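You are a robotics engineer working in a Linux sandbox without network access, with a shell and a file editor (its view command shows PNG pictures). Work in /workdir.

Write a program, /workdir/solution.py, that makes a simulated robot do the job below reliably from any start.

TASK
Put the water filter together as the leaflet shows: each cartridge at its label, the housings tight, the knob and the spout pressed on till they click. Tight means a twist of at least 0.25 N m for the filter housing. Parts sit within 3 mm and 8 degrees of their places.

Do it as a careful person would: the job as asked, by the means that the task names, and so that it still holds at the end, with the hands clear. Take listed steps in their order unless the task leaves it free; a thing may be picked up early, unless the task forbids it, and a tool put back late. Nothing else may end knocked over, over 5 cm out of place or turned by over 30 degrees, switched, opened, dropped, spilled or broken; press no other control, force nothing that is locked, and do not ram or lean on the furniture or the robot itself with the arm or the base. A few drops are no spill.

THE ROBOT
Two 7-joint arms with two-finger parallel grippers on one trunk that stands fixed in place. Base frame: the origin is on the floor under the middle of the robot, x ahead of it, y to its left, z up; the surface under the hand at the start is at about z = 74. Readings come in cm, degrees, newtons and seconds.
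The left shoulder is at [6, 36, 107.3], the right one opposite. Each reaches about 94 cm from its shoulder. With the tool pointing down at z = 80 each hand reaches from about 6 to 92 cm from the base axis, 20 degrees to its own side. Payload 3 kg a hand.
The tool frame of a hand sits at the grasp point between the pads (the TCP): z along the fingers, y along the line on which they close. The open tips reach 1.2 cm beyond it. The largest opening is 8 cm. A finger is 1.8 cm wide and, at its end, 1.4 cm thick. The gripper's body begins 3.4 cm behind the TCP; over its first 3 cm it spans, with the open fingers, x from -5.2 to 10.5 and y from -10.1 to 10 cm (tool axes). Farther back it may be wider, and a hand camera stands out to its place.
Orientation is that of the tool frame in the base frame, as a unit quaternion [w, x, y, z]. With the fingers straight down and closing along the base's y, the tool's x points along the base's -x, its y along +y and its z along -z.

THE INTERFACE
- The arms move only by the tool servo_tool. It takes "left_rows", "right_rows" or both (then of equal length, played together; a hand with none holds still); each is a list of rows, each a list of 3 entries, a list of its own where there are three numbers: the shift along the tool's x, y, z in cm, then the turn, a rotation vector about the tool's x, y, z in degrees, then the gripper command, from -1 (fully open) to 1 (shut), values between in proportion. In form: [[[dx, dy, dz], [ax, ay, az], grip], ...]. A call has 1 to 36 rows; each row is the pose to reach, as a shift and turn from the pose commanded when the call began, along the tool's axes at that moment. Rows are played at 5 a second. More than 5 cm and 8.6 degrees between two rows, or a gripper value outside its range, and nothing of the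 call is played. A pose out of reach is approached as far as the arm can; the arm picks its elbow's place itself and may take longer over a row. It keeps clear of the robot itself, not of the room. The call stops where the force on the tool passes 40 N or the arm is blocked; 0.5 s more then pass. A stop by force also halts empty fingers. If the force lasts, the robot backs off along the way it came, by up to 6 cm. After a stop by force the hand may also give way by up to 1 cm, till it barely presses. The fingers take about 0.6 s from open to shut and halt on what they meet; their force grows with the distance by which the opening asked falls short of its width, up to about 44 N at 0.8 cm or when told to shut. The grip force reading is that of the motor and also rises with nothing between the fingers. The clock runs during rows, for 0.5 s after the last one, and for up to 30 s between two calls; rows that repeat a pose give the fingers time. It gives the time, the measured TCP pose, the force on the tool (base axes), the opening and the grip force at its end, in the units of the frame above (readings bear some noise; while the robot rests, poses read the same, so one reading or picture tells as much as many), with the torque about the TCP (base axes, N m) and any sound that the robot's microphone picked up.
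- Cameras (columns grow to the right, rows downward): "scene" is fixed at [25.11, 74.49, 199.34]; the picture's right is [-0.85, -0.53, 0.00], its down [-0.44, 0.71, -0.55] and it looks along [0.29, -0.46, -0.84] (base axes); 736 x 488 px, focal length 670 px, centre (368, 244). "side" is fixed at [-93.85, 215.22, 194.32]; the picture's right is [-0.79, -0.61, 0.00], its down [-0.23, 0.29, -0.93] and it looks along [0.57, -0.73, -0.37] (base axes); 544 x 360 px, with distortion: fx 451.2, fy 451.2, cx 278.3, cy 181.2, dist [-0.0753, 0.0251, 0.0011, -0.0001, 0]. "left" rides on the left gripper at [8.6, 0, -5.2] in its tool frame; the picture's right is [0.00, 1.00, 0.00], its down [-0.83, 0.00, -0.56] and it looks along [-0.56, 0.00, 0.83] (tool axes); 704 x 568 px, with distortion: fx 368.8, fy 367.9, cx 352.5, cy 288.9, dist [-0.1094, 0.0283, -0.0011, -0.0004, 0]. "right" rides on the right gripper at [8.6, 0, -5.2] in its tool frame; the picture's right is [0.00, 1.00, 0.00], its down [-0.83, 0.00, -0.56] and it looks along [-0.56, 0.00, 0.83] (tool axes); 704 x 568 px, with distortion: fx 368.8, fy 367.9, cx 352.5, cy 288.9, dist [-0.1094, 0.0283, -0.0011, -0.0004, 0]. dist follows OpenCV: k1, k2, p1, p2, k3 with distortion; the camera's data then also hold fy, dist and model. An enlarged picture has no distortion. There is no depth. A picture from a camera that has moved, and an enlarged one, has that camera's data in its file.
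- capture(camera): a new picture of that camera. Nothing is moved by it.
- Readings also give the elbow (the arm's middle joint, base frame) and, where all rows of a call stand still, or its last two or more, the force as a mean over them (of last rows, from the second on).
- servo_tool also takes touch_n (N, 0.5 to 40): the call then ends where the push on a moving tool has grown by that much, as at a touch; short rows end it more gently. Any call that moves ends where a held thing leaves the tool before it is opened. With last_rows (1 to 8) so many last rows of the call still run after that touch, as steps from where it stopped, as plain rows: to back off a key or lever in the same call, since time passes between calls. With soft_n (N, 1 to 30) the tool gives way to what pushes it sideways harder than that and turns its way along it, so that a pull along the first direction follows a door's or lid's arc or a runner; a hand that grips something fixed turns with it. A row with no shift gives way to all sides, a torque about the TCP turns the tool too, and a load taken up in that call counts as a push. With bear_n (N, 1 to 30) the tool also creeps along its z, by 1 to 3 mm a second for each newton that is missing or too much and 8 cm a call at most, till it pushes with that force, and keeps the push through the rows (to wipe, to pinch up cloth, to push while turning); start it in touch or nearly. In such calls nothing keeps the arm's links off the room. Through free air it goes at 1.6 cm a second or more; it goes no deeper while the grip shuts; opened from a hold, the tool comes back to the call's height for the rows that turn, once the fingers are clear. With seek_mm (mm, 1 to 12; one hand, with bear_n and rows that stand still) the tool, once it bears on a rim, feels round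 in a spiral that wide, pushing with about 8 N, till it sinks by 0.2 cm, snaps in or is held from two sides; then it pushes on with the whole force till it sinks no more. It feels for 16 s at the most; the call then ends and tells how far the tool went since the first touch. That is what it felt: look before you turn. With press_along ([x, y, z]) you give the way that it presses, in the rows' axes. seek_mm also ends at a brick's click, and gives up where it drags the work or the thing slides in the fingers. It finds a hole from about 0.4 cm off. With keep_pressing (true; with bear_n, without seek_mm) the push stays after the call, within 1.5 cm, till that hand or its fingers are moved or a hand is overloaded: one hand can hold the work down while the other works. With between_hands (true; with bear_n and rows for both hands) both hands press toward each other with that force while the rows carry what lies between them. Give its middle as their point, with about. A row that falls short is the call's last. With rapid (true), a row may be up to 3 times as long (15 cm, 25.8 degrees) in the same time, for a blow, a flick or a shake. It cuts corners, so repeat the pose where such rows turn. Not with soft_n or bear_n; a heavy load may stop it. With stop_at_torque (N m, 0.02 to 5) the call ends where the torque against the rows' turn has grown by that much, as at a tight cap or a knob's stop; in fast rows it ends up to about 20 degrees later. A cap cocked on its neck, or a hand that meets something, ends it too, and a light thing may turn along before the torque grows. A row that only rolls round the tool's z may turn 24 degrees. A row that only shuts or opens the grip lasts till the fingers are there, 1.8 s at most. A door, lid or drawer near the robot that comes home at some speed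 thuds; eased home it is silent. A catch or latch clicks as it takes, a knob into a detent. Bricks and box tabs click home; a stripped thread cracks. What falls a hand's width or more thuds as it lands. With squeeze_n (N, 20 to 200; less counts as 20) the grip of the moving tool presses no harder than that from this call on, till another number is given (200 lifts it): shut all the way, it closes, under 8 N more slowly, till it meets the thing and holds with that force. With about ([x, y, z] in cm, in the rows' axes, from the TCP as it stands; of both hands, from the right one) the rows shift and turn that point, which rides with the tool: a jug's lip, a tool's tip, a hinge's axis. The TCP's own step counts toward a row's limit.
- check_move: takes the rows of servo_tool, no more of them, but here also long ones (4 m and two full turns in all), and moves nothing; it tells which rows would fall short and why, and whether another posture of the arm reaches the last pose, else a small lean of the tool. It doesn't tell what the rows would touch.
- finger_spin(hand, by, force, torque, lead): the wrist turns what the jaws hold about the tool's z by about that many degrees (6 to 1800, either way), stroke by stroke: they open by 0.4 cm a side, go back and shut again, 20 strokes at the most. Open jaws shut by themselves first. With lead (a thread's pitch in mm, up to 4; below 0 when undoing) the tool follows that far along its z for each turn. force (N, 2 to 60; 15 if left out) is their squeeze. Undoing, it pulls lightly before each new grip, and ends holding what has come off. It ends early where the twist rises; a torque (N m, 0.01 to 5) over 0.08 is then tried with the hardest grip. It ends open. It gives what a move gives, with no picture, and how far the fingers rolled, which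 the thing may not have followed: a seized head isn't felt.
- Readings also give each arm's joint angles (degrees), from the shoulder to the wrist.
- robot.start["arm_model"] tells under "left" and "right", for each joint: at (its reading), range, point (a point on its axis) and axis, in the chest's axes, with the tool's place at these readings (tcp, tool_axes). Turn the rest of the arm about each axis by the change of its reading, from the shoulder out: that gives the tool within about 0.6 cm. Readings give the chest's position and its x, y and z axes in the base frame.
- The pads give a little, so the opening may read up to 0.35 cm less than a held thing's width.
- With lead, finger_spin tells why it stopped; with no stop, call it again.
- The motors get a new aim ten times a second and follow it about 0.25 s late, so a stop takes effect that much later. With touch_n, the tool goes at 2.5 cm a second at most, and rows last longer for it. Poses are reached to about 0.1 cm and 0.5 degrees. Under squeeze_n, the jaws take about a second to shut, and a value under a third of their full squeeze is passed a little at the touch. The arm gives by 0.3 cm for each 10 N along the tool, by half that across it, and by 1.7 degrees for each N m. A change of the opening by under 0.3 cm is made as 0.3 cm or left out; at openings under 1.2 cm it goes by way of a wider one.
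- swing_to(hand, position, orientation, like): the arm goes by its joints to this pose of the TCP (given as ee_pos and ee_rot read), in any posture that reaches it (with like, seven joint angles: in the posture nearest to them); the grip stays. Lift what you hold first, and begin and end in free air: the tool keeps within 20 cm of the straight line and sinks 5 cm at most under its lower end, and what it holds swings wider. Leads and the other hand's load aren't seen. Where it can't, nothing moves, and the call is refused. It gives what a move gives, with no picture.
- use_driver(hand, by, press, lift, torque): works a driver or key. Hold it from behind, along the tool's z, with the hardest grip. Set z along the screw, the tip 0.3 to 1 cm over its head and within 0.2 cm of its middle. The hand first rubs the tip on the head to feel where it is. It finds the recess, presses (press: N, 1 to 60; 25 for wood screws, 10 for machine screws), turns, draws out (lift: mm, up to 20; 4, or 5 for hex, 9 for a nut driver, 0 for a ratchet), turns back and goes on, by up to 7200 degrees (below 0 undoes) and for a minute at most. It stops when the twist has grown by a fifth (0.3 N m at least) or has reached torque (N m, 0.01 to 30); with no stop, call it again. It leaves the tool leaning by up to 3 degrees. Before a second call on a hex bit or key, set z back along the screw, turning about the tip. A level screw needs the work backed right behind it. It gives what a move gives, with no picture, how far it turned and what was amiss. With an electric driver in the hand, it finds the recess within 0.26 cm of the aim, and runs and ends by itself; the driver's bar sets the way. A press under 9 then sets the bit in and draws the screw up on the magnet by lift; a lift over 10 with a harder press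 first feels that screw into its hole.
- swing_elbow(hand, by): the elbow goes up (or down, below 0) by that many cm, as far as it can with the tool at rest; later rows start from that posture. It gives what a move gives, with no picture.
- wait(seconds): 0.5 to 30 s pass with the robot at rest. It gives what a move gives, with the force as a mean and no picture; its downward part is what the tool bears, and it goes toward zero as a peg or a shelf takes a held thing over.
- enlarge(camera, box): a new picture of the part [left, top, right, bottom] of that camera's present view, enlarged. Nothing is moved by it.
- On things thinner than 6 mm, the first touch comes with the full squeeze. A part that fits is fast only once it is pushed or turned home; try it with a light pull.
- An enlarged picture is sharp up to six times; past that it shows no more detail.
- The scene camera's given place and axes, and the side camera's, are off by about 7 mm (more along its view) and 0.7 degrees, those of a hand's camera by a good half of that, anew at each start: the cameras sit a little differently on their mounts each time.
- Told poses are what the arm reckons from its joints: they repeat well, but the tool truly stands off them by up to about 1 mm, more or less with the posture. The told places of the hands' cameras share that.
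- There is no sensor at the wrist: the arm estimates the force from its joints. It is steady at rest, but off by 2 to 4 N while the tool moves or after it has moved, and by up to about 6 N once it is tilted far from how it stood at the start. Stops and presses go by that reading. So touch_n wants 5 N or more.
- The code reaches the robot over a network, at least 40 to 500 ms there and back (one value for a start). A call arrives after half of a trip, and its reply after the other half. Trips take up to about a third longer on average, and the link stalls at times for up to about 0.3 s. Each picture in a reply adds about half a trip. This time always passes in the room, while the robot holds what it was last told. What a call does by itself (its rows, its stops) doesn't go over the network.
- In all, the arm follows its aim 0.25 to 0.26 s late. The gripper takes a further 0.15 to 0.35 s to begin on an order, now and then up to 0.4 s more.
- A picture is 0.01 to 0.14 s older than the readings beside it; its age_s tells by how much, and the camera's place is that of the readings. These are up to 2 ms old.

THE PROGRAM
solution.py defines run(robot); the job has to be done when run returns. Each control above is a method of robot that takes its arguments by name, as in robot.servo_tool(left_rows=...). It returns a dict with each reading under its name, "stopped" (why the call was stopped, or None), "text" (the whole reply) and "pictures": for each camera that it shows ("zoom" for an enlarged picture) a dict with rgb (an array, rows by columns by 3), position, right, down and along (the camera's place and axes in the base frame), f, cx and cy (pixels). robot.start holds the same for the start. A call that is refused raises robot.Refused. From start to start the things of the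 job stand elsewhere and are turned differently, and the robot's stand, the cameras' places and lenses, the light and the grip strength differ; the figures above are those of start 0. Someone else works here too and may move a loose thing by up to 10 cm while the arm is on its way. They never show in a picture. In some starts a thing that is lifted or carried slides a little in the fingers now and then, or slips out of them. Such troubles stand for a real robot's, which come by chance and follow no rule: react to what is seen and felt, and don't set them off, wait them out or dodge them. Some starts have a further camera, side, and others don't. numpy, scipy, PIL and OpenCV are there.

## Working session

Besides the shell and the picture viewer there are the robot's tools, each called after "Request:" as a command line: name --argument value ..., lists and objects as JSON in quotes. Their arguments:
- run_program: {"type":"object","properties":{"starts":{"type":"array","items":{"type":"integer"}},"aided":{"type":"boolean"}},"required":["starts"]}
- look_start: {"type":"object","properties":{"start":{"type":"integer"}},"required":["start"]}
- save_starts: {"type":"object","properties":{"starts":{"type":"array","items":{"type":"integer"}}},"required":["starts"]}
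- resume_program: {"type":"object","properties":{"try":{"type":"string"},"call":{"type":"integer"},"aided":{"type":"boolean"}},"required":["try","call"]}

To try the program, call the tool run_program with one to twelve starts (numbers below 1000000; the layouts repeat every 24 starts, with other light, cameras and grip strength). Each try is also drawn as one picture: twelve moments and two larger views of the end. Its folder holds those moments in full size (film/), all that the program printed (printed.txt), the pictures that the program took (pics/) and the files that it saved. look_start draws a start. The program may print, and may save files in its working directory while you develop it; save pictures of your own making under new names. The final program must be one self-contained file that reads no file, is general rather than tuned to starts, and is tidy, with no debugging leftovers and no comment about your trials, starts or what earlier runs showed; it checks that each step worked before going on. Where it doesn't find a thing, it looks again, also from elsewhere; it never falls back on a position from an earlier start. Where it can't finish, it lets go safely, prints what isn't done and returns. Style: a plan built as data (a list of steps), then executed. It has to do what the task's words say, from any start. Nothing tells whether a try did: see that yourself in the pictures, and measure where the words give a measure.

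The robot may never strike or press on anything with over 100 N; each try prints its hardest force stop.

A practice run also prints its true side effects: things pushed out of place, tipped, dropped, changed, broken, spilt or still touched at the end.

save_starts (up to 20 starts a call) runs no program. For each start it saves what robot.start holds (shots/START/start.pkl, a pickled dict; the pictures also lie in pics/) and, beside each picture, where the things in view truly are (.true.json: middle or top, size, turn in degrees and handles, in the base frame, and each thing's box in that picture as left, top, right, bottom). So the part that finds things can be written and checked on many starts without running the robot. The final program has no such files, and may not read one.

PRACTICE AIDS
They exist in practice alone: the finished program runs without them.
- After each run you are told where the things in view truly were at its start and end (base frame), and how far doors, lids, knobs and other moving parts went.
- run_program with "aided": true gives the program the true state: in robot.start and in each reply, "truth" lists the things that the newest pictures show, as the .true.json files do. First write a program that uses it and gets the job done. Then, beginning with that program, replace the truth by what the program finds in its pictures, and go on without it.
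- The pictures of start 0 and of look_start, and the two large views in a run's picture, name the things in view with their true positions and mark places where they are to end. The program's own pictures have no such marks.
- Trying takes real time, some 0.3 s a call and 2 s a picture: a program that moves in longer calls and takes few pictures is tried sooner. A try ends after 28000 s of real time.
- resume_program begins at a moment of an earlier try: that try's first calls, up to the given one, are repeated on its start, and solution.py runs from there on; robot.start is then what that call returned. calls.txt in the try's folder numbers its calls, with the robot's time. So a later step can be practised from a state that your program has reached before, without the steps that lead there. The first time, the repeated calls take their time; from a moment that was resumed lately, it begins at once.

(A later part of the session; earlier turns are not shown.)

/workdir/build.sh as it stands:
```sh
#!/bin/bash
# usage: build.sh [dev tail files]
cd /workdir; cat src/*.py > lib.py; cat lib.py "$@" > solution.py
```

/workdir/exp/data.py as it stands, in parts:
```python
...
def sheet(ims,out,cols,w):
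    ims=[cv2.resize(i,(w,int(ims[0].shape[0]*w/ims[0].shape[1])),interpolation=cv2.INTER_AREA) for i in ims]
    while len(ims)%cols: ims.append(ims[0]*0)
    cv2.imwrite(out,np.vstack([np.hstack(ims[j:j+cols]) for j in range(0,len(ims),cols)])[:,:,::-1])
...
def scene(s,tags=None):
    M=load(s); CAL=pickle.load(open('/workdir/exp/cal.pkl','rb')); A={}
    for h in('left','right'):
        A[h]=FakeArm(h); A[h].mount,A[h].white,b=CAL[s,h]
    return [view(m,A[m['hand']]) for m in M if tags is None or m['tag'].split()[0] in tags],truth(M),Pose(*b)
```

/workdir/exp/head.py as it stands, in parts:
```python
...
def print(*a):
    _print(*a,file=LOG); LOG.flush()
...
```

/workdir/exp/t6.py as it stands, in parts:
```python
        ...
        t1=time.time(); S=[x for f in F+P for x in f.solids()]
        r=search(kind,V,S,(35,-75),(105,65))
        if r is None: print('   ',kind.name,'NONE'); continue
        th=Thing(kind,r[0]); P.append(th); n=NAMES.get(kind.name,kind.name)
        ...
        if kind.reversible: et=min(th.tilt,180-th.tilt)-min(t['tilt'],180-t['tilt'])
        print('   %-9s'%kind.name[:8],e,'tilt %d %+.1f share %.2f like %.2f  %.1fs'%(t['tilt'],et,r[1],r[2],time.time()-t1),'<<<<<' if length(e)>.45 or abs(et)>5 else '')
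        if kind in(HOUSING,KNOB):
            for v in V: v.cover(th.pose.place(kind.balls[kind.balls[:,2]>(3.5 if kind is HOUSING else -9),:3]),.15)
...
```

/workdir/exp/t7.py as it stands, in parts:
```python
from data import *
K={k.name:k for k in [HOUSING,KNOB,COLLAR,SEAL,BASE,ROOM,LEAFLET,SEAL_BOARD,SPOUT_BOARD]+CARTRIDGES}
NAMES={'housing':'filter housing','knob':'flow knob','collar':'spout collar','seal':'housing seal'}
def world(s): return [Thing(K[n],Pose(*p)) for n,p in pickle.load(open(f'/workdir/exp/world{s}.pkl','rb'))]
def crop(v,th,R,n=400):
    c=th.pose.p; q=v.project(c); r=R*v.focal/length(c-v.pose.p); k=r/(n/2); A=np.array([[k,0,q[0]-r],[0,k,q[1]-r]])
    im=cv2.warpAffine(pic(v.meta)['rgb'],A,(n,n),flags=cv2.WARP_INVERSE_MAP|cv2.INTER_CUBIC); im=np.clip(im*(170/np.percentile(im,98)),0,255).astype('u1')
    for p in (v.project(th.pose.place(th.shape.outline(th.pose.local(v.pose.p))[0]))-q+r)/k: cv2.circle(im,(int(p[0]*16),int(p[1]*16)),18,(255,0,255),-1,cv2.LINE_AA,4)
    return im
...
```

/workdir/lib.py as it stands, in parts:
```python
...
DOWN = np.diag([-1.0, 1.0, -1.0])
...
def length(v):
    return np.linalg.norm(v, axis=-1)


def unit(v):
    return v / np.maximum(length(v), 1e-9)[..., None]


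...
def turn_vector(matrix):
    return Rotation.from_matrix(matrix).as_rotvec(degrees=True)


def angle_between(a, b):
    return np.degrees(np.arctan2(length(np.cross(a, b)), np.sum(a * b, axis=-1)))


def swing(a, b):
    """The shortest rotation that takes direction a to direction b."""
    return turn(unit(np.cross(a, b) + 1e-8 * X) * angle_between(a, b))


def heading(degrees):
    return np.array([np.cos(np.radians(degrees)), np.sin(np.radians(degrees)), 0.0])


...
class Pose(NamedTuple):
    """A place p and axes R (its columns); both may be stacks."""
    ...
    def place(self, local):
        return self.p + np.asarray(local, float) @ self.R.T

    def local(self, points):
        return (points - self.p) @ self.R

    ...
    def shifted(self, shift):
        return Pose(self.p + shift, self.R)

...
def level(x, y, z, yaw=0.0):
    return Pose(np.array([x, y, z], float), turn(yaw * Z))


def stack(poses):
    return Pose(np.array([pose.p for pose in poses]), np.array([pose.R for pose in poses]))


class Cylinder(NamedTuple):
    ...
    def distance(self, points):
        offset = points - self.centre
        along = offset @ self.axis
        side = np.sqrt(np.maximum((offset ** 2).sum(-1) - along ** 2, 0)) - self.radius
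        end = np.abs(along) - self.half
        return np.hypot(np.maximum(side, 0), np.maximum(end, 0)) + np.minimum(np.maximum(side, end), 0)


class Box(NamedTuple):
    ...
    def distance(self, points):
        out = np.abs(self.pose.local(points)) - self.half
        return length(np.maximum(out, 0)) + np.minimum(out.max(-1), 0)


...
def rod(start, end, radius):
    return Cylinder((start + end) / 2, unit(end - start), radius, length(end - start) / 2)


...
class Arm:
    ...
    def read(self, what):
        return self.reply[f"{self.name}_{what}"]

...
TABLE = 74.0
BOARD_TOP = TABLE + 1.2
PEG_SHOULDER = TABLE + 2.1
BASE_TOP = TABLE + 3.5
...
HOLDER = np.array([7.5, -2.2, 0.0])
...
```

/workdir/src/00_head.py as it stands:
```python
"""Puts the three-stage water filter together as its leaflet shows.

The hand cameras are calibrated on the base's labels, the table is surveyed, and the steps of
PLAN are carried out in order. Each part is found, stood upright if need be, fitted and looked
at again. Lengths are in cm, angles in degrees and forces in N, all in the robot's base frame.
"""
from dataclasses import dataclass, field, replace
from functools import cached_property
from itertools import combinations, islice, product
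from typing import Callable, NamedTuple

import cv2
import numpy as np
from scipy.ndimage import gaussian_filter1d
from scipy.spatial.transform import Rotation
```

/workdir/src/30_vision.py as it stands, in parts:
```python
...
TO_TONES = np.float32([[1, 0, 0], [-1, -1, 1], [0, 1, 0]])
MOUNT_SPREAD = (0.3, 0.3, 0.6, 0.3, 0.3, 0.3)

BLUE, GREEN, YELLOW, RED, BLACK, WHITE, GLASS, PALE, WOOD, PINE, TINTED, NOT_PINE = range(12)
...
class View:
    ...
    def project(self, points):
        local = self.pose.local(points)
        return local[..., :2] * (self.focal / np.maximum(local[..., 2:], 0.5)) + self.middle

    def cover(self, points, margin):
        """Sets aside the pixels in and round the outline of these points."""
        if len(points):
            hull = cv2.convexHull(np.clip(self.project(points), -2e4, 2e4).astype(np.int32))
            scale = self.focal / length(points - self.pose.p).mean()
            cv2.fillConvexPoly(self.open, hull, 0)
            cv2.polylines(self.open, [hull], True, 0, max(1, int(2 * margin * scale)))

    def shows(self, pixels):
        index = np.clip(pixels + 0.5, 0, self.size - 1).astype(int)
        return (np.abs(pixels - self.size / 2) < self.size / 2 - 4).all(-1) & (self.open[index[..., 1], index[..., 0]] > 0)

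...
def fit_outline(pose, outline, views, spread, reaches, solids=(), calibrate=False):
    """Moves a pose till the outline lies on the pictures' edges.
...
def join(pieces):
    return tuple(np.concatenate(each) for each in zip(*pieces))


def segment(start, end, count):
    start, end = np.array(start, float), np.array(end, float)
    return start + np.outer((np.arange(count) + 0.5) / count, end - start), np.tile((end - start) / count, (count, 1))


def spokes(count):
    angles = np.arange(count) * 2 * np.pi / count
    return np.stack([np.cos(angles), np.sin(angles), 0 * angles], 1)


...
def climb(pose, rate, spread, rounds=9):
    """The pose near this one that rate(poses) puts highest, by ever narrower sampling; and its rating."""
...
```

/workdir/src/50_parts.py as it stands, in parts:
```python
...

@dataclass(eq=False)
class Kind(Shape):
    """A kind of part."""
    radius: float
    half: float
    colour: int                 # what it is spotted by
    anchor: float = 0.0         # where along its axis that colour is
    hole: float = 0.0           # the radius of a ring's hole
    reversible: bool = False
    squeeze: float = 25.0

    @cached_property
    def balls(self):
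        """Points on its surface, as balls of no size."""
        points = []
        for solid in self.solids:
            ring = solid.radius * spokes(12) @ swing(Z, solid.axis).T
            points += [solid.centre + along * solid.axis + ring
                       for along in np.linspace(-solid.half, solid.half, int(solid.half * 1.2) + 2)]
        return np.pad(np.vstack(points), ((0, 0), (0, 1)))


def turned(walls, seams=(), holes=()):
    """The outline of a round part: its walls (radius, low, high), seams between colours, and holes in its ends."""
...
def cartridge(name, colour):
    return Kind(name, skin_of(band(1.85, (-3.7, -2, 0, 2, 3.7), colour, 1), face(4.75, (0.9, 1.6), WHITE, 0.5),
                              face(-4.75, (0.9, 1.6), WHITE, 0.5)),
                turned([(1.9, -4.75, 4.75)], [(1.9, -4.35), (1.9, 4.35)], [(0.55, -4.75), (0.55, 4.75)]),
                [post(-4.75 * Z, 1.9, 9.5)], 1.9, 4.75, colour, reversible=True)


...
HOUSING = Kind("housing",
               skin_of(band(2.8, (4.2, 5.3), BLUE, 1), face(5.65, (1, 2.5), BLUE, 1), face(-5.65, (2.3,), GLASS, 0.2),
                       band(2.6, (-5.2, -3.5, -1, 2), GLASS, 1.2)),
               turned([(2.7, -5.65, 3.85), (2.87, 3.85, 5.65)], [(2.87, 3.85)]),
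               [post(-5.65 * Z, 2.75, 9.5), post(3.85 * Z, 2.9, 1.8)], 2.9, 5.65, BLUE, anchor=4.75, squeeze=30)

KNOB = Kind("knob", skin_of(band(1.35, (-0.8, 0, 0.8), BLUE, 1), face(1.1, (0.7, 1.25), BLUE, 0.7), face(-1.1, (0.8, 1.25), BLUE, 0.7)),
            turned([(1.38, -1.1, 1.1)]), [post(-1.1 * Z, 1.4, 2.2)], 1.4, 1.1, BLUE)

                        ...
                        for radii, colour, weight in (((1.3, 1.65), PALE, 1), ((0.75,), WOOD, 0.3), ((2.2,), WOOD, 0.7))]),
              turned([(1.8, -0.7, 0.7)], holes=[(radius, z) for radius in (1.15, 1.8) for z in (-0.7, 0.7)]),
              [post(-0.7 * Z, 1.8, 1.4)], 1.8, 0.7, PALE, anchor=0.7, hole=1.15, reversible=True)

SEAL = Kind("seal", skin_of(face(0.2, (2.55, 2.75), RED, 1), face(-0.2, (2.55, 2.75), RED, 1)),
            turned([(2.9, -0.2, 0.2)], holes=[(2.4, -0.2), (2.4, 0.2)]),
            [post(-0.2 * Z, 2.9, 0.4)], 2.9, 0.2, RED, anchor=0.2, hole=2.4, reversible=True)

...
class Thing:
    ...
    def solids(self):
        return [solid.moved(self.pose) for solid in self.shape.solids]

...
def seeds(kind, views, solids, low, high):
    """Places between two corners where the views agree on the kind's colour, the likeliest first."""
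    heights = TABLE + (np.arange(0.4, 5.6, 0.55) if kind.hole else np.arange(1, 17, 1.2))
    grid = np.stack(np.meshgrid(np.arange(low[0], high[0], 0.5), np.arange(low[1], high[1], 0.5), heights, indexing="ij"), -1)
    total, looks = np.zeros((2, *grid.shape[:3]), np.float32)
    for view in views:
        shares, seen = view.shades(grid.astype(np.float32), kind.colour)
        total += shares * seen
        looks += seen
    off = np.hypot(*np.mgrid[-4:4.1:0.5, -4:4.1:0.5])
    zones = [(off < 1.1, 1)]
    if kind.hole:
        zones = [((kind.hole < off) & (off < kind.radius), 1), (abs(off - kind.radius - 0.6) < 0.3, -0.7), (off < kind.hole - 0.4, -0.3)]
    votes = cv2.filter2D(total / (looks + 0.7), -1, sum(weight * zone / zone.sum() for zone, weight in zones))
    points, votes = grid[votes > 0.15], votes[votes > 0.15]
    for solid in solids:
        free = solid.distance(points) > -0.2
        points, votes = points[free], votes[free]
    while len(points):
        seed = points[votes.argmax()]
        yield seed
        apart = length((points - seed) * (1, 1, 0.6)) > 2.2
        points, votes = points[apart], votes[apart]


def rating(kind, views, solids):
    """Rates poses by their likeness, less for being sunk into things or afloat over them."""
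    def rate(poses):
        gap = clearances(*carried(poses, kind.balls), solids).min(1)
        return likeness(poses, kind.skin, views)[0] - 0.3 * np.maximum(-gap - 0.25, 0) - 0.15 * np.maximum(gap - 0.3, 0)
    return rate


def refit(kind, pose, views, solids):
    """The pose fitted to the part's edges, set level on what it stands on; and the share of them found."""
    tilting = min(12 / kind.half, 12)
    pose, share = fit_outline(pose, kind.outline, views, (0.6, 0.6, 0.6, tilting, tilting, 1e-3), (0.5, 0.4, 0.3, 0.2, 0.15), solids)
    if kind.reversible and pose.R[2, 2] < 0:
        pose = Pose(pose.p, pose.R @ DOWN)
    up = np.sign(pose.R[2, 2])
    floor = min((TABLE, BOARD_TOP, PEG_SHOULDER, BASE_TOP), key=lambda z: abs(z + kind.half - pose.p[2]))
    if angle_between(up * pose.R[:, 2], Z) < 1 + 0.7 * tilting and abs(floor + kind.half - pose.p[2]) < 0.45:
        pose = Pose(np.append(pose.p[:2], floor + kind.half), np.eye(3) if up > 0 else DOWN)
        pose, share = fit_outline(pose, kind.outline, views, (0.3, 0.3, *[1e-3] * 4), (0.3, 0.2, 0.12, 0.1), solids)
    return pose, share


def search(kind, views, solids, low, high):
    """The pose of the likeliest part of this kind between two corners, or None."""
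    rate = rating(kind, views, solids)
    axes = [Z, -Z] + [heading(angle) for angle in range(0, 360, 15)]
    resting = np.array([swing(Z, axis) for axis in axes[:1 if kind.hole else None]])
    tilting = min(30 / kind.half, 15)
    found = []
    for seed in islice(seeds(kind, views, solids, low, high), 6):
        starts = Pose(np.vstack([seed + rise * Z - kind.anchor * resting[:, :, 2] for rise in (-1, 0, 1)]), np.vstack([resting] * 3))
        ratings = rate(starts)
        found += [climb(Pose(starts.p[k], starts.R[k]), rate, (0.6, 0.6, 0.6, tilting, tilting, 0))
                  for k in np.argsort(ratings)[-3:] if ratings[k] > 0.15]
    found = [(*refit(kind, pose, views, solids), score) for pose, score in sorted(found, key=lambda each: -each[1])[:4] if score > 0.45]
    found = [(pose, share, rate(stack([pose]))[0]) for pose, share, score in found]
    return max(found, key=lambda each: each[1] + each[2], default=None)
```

```bash
cd /workdir && python3 - <<'E'
p='src/50_parts.py'; s=open(p).read()
s=s.replace("turned([(1.9, -4.75, 4.75)], [(1.9, -4.35), (1.9, 4.35)], [(0.55, -4.75), (0.55, 4.75)])","turned([(1.87, -4.75, 4.75)], [(1.9, -4.35), (1.9, 4.35)], [(0.55, -4.65), (0.55, 4.65)])")
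s=s.replace("turned([(1.38, -1.1, 1.1)])","turned([(1.37, -1.0, 1.03)])")
s=s.replace("turned([(2.9, -0.2, 0.2)], holes=[(2.4, -0.2), (2.4, 0.2)])","turned([(2.9, -0.17, 0.12)])")
s=s.replace("for radius in (1.15, 1.8) for z in (-0.7, 0.7)])","for radius in (1.13, 1.79) for z in (-0.68, 0.68)])")
s=s.replace("anchor: float = 0.0         # where along its axis that colour is","anchors: tuple = (0.0,)     # where along its axis that colour is")
s=s.replace("anchor=4.75","anchors=(4.75,)").replace("anchor=0.7","anchors=(0.7,)").replace("anchor=0.2","anchors=(0.2,)").replace("1.9, 4.75, colour, reversible","1.9, 4.75, colour, anchors=(-2.5, 0, 2.5), reversible")
s=s.replace('''

@dataclass(eq=False)
class Thing:''','''
SPOUT_LINE = np.array([(0, 0, -8.1), *[(0, -3.6 * (1 - np.cos(a)), 3.9 + 3.6 * np.sin(a)) for a in np.linspace(0, np.pi, 9)],
                       (0, -7.2, 2.4)])


def spout_outline(eye):
    points, tangents = join([segment(start, end, int(2 * length(end - start))) for start, end in zip(SPOUT_LINE, SPOUT_LINE[1:])])
    across = unit(np.cross(eye - points, tangents))
    return join([(points + side * across, 0.7 * tangents) for side in (-0.6, 0.6)])


SPOUT = Kind("spout", None, spout_outline, [rod(start, end, 0.6) for start, end in zip(SPOUT_LINE, SPOUT_LINE[1:])], 0.6, 8.1, PALE)


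@dataclass(eq=False)
class Thing:''')
a=s.index('def search(')
s=s[:a]+'''def hollow_end(pose, views):
    """Which end of the knob shows its dark hole: 1 the upper, -1 the lower."""
    hollow = {}
    for end in (1, -1):
        contrasts = [(0.25, 0.05)]
        for view in views:
            points = pose.place(np.vstack([0.15 * spokes(6), 0.9 * spokes(12)]) + end * KNOB.half * Z)
            tones, seen = view.tones(points)
            facing = end * pose.R[:, 2] @ unit(view.pose.p - pose.p)
            if seen.all() and facing > 0.25:
                contrasts.append((np.median(tones[6:, 2]) - tones[:6, 2].mean(), facing ** 2))
        values, weights = np.array(contrasts).T
        hollow[end] = np.average(values, weights=weights)
    return max(hollow, key=hollow.get)


def judged(kind, pose, views, solids):
    """The pose refitted, and its quality: over 1 for a part that is plainly there."""
    pose, share = refit(kind, pose, views, solids)
    if kind is KNOB and hollow_end(pose, views) > 0:
        pose = Pose(pose.p, pose.R @ DOWN)
    return pose, share + rating(kind, views, solids)(stack([pose]))[0]


def search(kind, views, solids, low, high):
    """The pose and quality of the likeliest part of this kind between two corners."""
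    axes = [Z] if kind.hole else [Z, -Z] + [heading(angle) for angle in range(0, 360, 15)]
    resting = np.array([swing(Z, axis) for axis in axes])
    tilting = min(30 / kind.half, 15)
    best = (None, 0.0)
    for seed in islice(seeds(kind, views, solids, low, high), 8):
        near = [solid for solid in solids if solid.distance(seed) < 2 * kind.half + 5]
        seeing = sorted((view for view in views if view.shows(view.project(seed))), key=lambda view: length(view.pose.p - seed))[:6]
        rate = rating(kind, seeing, near)
        starts = [Pose(seed + rise * Z - anchor * R[:, 2], R) for rise in (-1, 0, 1) for anchor in kind.anchors for R in resting]
        ratings, tried = rate(stack(starts)), []
        for k in np.argsort(-ratings):
            if len(tried) < 4 and ratings[k] > 0.15 and all(angle_between(starts[k].R[:, 2], axis) > 35 for axis in tried):
                tried.append(starts[k].R[:, 2])
                pose, score = climb(starts[k], rate, (0.6, 0.6, 0.6, tilting, tilting, 0))
                if score > max(0.45, best[1] - 0.8):
                    best = max(best, judged(kind, pose, seeing, solids), key=lambda found: found[1])
        if best[1] > 1.45:
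            break
    return best
'''
open(p,'w').write(s)
p='src/30_vision.py'; s=open(p).read()
s=s.replace('''    def shows(self''','''    def without(self, bodies):
        """The same picture with these sets of points set aside."""
        view = copy(self)
        view.shares, view.open = self.shares, self.open.copy()
        for points in bodies:
            if (self.pose.local(points)[:, 2] > 1).all():
                view.cover(points, 0.15)
        return view

    def shows(self''')
open(p,'w').write(s)
p='src/00_head.py'; s=open(p).read()
s=s.replace("from dataclasses","from copy import copy\nfrom dataclasses")
open(p,'w').write(s)
p='src/50_parts.py'; s=open(p).read()
s=s.replace('''        points = []
        for solid in self.solids:
            ring = solid.radius * spokes(12) @ swing(Z, solid.axis).T
            points += [solid.centre + along * solid.axis + ring
                       for along in np.linspace(-solid.half, solid.half, int(solid.half * 1.2) + 2)]
        return np.pad(np.vstack(points), ((0, 0), (0, 1)))
''','''        return np.pad(np.vstack([surface(solid) for solid in self.solids]), ((0, 0), (0, 1)))
''').replace('''@dataclass(eq=False)
class Kind(''','''def surface(cylinder):
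    ring = cylinder.radius * spokes(12 if cylinder.radius > 1 else 4) @ swing(Z, cylinder.axis).T
    return np.vstack([cylinder.centre + along * cylinder.axis + ring
                      for along in np.linspace(-cylinder.half, cylinder.half, int(cylinder.half * 1.2) + 2)])


@dataclass(eq=False)
class Kind(''')
open(p,'w').write(s)
E
./build.sh; cd exp; export OMP_NUM_THREADS=1 OPENBLAS_NUM_THREADS=1; python3 - <<'E'
s=open('t6.py').read()
s=s.replace("r=search(kind,V,S,(35,-75),(105,65))\n        if r is None","r=search(kind,[v.without([surface(p.solids()[-1]) for p in P]) for v in V],S,(35,-75),(105,65))\n        if r[0] is None")
s=s.replace("share %.2f like %.2f  %.1fs'%(t['tilt'],et,r[1],r[2],","q %.2f  %.1fs'%(t['tilt'],et,r[1],").replace("or abs(et)>5","or abs(et)>5 or r[1]<1.25")
a=s.index("        if kind in(HOUSING,KNOB):"); b=s.index("    OUT[s]=")
s=s[:a]+'''    t=N['swivel spout']; sp=F[-1].pose.shifted(F[-1].pose.R@HOLDER+8*Z); t1=time.time()
    sp2,q=fit_outline(sp,SPOUT.outline,V,(.4,.4,.2,2,2,10),(.6,.5,.4,.3,.2,.15),[x for f in F+P for x in f.solids()])
    print('   spout',sp2.p-sp.p,turn_vector(sp.R.T@sp2.R),'q %.2f'%q,'err',sp2.place((0,-3.6,0))-t['centre'],t['yaw']-N['housing board']['yaw'],t['tilt'],'<<<'); P.append(Thing(SPOUT,sp2))
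'''+s[b:]
open('t6.py','w').write(s)
E
sed -i 's/SEAL_BOARD,SPOUT_BOARD\]/SEAL_BOARD,SPOUT_BOARD,SPOUT]/' t7.py
python3 t6.py 24 25 26 27 28 29 > o1.txt & python3 t6.py 30 31 32 33 34 35 > o2.txt; wait; head -13 o1.txt; grep -h -E '^[0-9]|<<<|NONE' o1.txt o2.txt
```

```text
24
   housing   [-0.02 -0.07  0.14] tilt 89 +5.1 q 1.49  4.1s <<<<<
   housing   [ 0.15 -0.09  0.05] tilt 0 +0.0 q 1.40  5.1s 
   housing   [-0.03 -0.05  0.52] tilt 89 +4.6 q 1.26  4.0s <<<<<
   sediment  [-0.21 -0.14  0.05] tilt 0 +0.0 q 1.75  1.2s 
   carbon c  [-0.13 -0.15  0.05] tilt 0 +0.0 q 1.80  1.2s 
   mineral   [-0.14 -0.25  0.05] tilt 0 +0.0 q 1.79  1.2s 
   knob      [ 0.08 -0.15  0.  ] tilt 0 +0.0 q 1.76  0.9s 
   collar    [ 0.11 -0.13  0.  ] tilt 0 +0.0 q 1.71  0.6s 
   seal      [-0.14 -0.16 -0.  ] tilt 0 +0.0 q 1.87  0.6s 
   seal      [-0.1  -0.21  0.  ] tilt 0 +0.0 q 1.82  0.7s 
   seal      [-0.08 -0.12 -0.  ] tilt 0 +0.0 q 1.88  0.7s 
   spout [-0.06 -0.06  0.05] [-0.42  0.33 -0.33] q 0.50 err [-0.13 -0.04  0.08] 0.0 1 <<<
24
   housing   [-0.02 -0.07  0.14] tilt 89 +5.1 q 1.49  4.1s <<<<<
   housing   [-0.03 -0.05  0.52] tilt 89 +4.6 q 1.26  4.0s <<<<<
   spout [-0.06 -0.06  0.05] [-0.42  0.33 -0.33] q 0.50 err [-0.13 -0.04  0.08] 0.0 1 <<<
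25
   housing   [-0.2   0.06  0.44] tilt 80 +3.2 q 1.54  1.5s <<<<<
   spout [-0.3   0.06  0.1 ] [-0.36  0.71 -1.31] q 0.53 err [-0.18  0.14  0.12] 0.0 1 <<<
26
   spout [-0.16 -0.11 -0.11] [-0.34  0.38 -1.07] q 0.51 err [-0.19 -0.04 -0.09] 0.0 1 <<<
27
   spout [-0.12  0.02 -0.13] [ 0.05  0.66 -0.79] q 0.64 err [-0.12  0.07 -0.13] 0.0 1 <<<
28
   spout [-0.23 -0.01 -0.05] [ 0.9   0.16 -1.76] q 0.63 err [-0.16 -0.   -0.1 ] 0.0 1 <<<
29
   knob      [-0.05  0.09 -0.12] tilt 90 -70.5 q 1.50  1.4s <<<<<
   spout [-0.09  0.03 -0.14] [ 0.07  0.27 -0.94] q 0.50 err [-0.09  0.09 -0.15] 0.0 1 <<<
30
   spout [-0.24 -0.13 -0.07] [ 0.33  0.48 -1.43] q 0.58 err [-0.18 -0.03 -0.1 ] 0.0 1 <<<
31
   spout [-0.17  0.01 -0.1 ] [ 0.39  0.51 -0.89] q 0.54 err [-0.17  0.06 -0.12] 0.0 1 <<<
32
   spout [-0.12  0.08 -0.05] [ 0.28  0.28 -0.9 ] q 0.54 err [-0.12  0.14 -0.07] 0.0 1 <<<
33
   housing   [-0.31  0.3   0.25] tilt 89 +0.8 q 1.55  1.2s <<<<<
   spout [ 0.02 -0.03 -0.18] [ 0.43  0.7  -1.37] q 0.51 err [ 0.02  0.06 -0.21] 0.0 1 <<<
34
   housing   [-0.43 -0.04  0.15] tilt 0 +6.7 q 1.36  4.5s <<<<<
   housing   [-0.25  0.14  0.38] tilt 97 +2.7 q 1.49  1.3s <<<<<
   spout [ 0.02 -0.09  0.02] [-0.01  0.29 -0.9 ] q 0.39 err [0.02 0.07 0.02] 0.0 1 <<<
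35
   spout [-0.22  0.07 -0.05] [ 0.23  0.87 -0.67] q 0.51 err [-0.22  0.11 -0.06] 0.0 1 <<<
```

```bash
cd /workdir && python3 - <<'E'
p='src/50_parts.py'; s=open(p).read()
a=s.index('def refit('); b=s.index('def hollow_end')
s=s[:a]+'''def refit(kind, pose, views, solids):
    """The pose fitted to the part's edges, and the share of them found; less if it neither stands nor lies level."""
    tilting = min(12 / kind.half, 12)
    pose, share = fit_outline(pose, kind.outline, views, (0.6, 0.6, 0.6, tilting, tilting, FIXED), (0.5, 0.4, 0.3, 0.2, 0.15), solids)
    axis = pose.R[:, 2] * (-1 if kind.reversible and pose.R[2, 2] < 0 else 1)
    flat = unit(axis * (1, 1, 0))
    standing = (np.eye(3) if axis[2] > 0 else DOWN, kind.half, (0.3, 0.3, FIXED, FIXED, FIXED, FIXED))
    lying = (np.stack([np.cross(Z, flat), Z, flat], 1), kind.radius - 0.05, (0.3, FIXED, 0.3, FIXED, tilting, FIXED))
    for (R, height, spread), floor in product((standing, lying), (TABLE, BOARD_TOP, PEG_SHOULDER, BASE_TOP)):
        if angle_between(axis, R[:, 2]) < 3 + 0.8 * tilting and abs(floor + height - pose.p[2]) < 0.4:
            rested = fit_outline(Pose(np.append(pose.p[:2], floor + height), R), kind.outline, views, spread, (0.3, 0.2, 0.15), solids)
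            if rested[1] > share - 0.15:
                return rested
    return Pose(pose.p, swing(Z, axis)), share - 0.15


'''+s[b:]
open(p,'w').write(s)
p='src/30_vision.py'; s=open(p).read()
s=s.replace("MOUNT_SPREAD =","FIXED = 1e-3\nMOUNT_SPREAD =")
open(p,'w').write(s)
E
./build.sh; cd exp; export OMP_NUM_THREADS=1 OPENBLAS_NUM_THREADS=1; cat > t9.py <<'E'
from t7 import *
ims=[]
V,T,b=scene(29,('close','survey')); W=world(29); th=[w for w in W if w.shape is KNOB][0]; S=[x for o in W if o is not th for x in o.solids()]
for vs in ([v for v in V if v.meta['tag']=='close flow knob'],[v for v in V if v.meta['tag']=='survey' and v.arm.name=='right']):
    p,q=search(KNOB,vs,S,th.pose.p-4,th.pose.p+4); print(p.p,p.R[:,2],q); ims+=[crop(v,Thing(KNOB,p),3) for v in vs]
    p,q=judged(KNOB,Pose(np.array([63.6,-28.5,75.4]),swing(Z,Y)),vs,S); print(p.p,p.R[:,2],q); ims+=[crop(v,Thing(KNOB,p),3) for v in vs]
sheet(ims,'../v/a.png',7,280)
E
python3 t9.py
```

```text
Traceback (most recent call last):
  File "/workdir/exp/t9.py", line 5, in <module>
    p,q=search(KNOB,vs,S,th.pose.p-4,th.pose.p+4); print(p.p,p.R[:,2],q); ims+=[crop(v,Thing(KNOB,p),3) for v in vs]
        ~~~~~~^^^^^^^^^^^^^^^^^^^^^^^^^^^^^^^^^^^
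  File "/workdir/lib.py", line 909, in search
    ratings, tried = rate(stack(starts)), []
                     ~~~~^^^^^^^^^^^^^^^
  File "/workdir/lib.py", line 853, in rate
    gap = clearances(*carried(poses, kind.balls), solids).min(1)
ValueError: zero-size array to reduction operation minimum which has no identity
```

View /workdir/v/a.png

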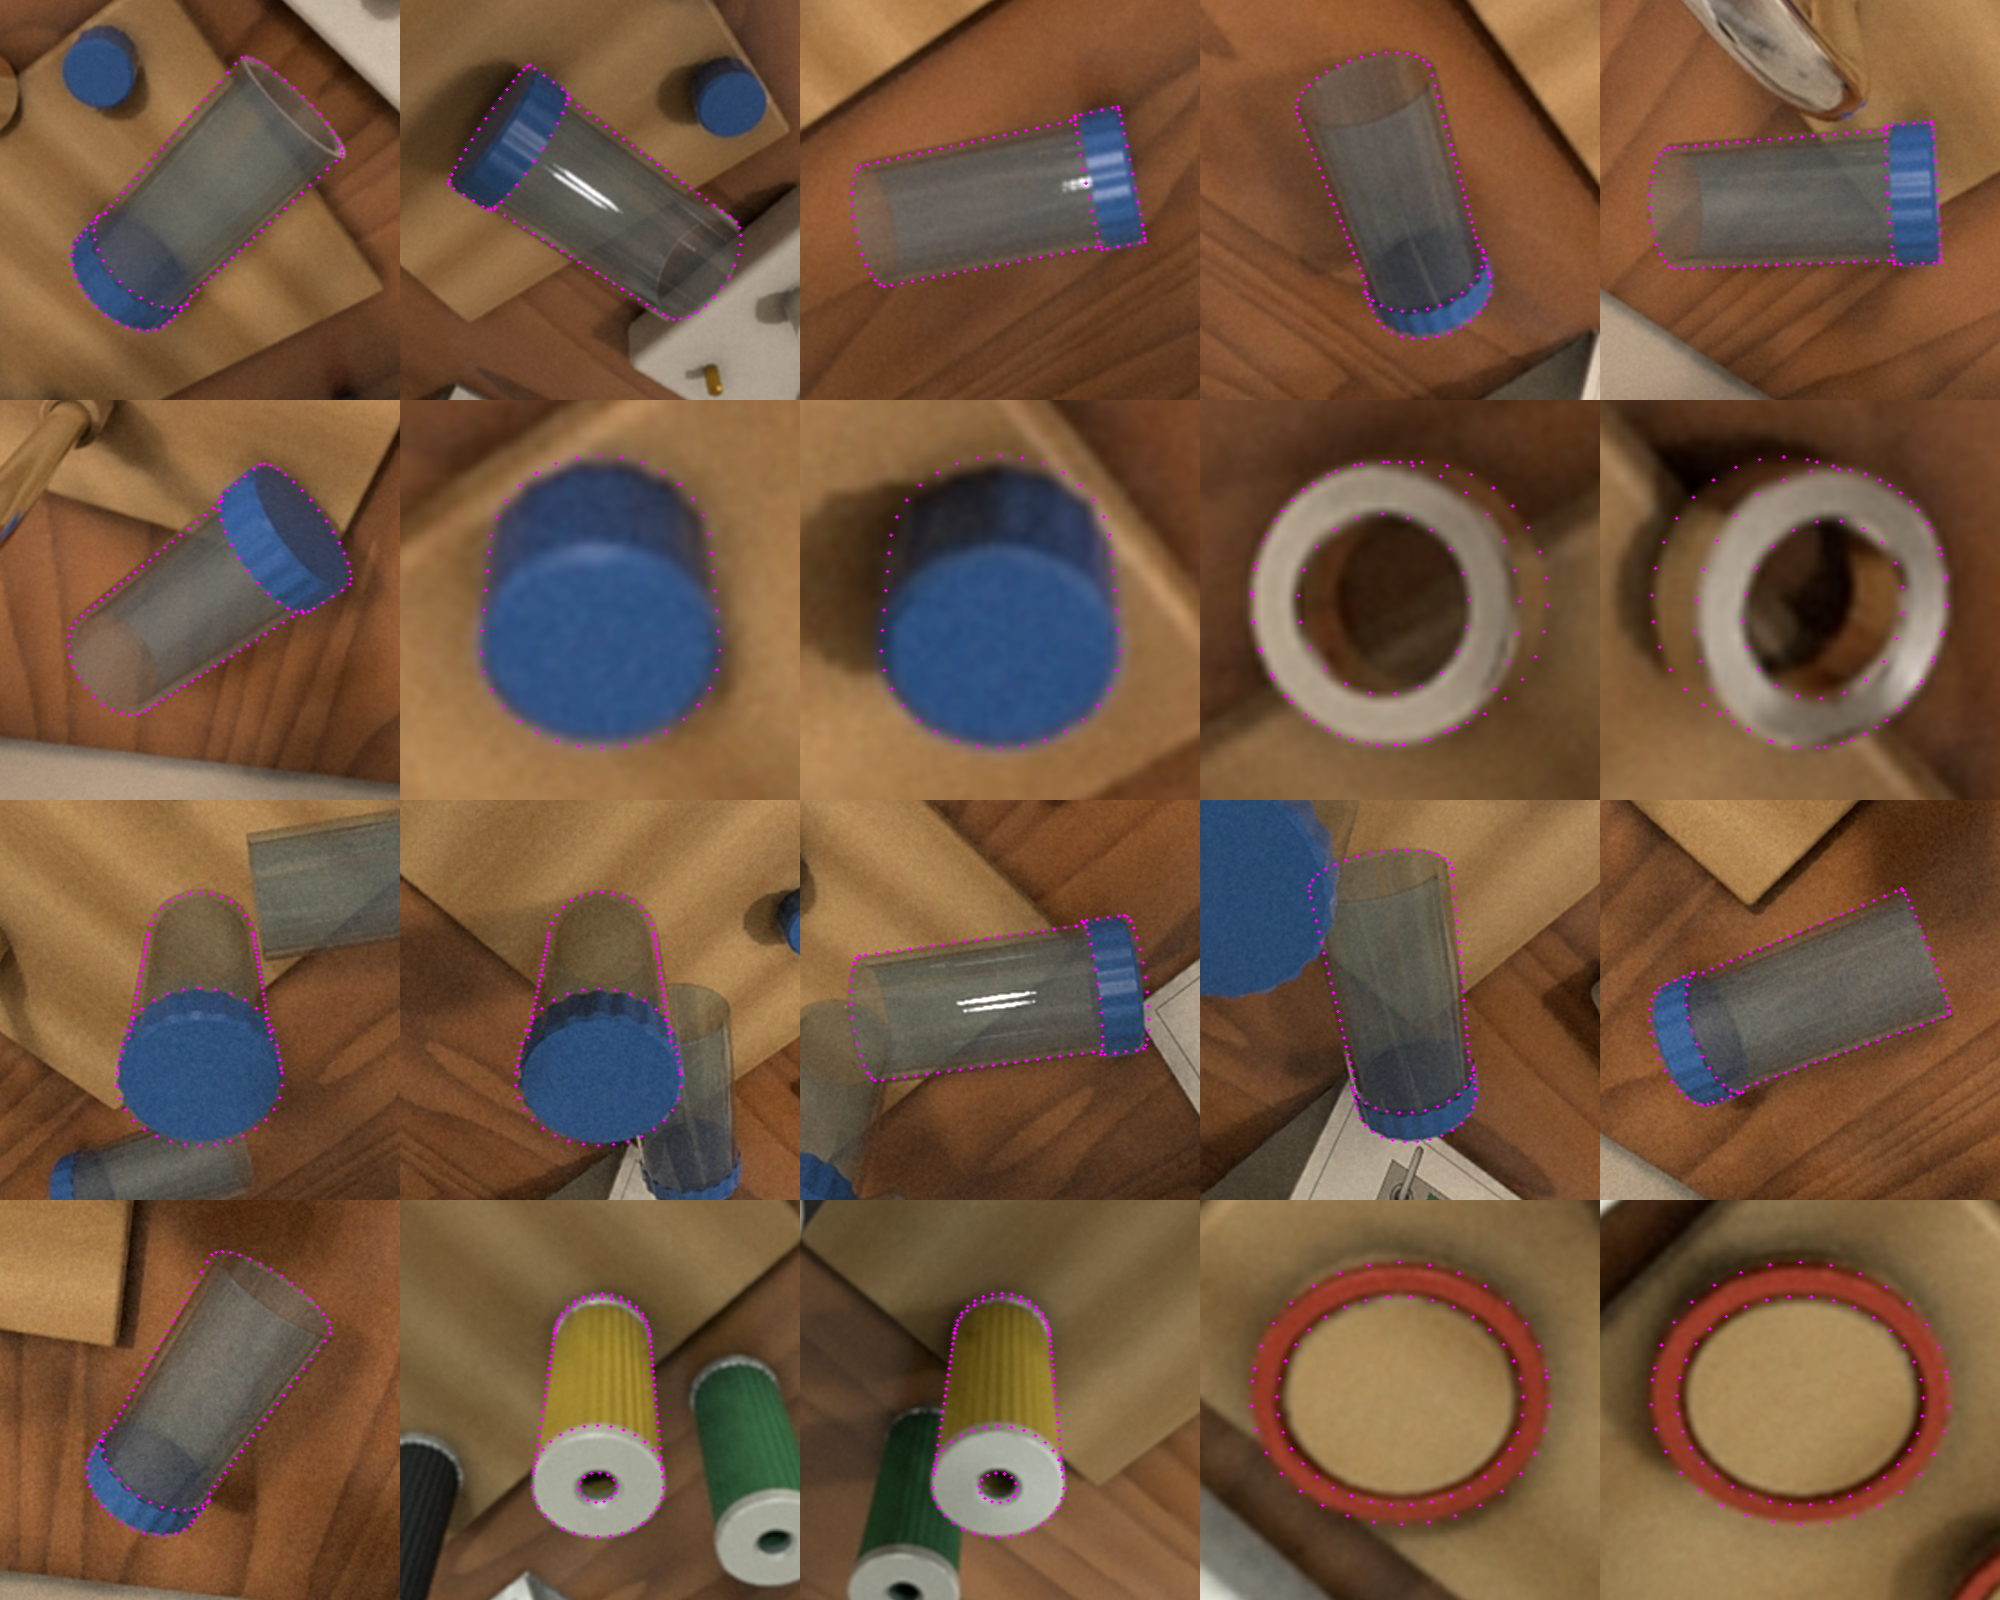

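```bash
cd /workdir && python3 - <<'E'
p='src/50_parts.py'; s=open(p).read()
s=s.replace("solids).min(1)\n        return likeness","solids).min(1, initial=5)\n        return likeness")
s=s.replace("np.arange(1, 17, 1.2))","np.arange(1, 2 * kind.half + 5, 1.2))")
open(p,'w').write(s)
E
./build.sh; cd exp; export OMP_NUM_THREADS=1 OPENBLAS_NUM_THREADS=1; python3 t9.py
```

```text
[ 63.57 -28.46  75.35] [-0.01  1.   -0.  ] 1.4450697766617016
[ 63.57 -28.49  75.35] [-0.01  1.   -0.  ] 1.4398032375560124
[ 63.44 -28.27  75.53] [ 0.15 -0.95 -0.26] 1.4981897681887322
[ 63.51 -28.51  75.35] [-0.03  1.   -0.  ] 1.567544450314275
```

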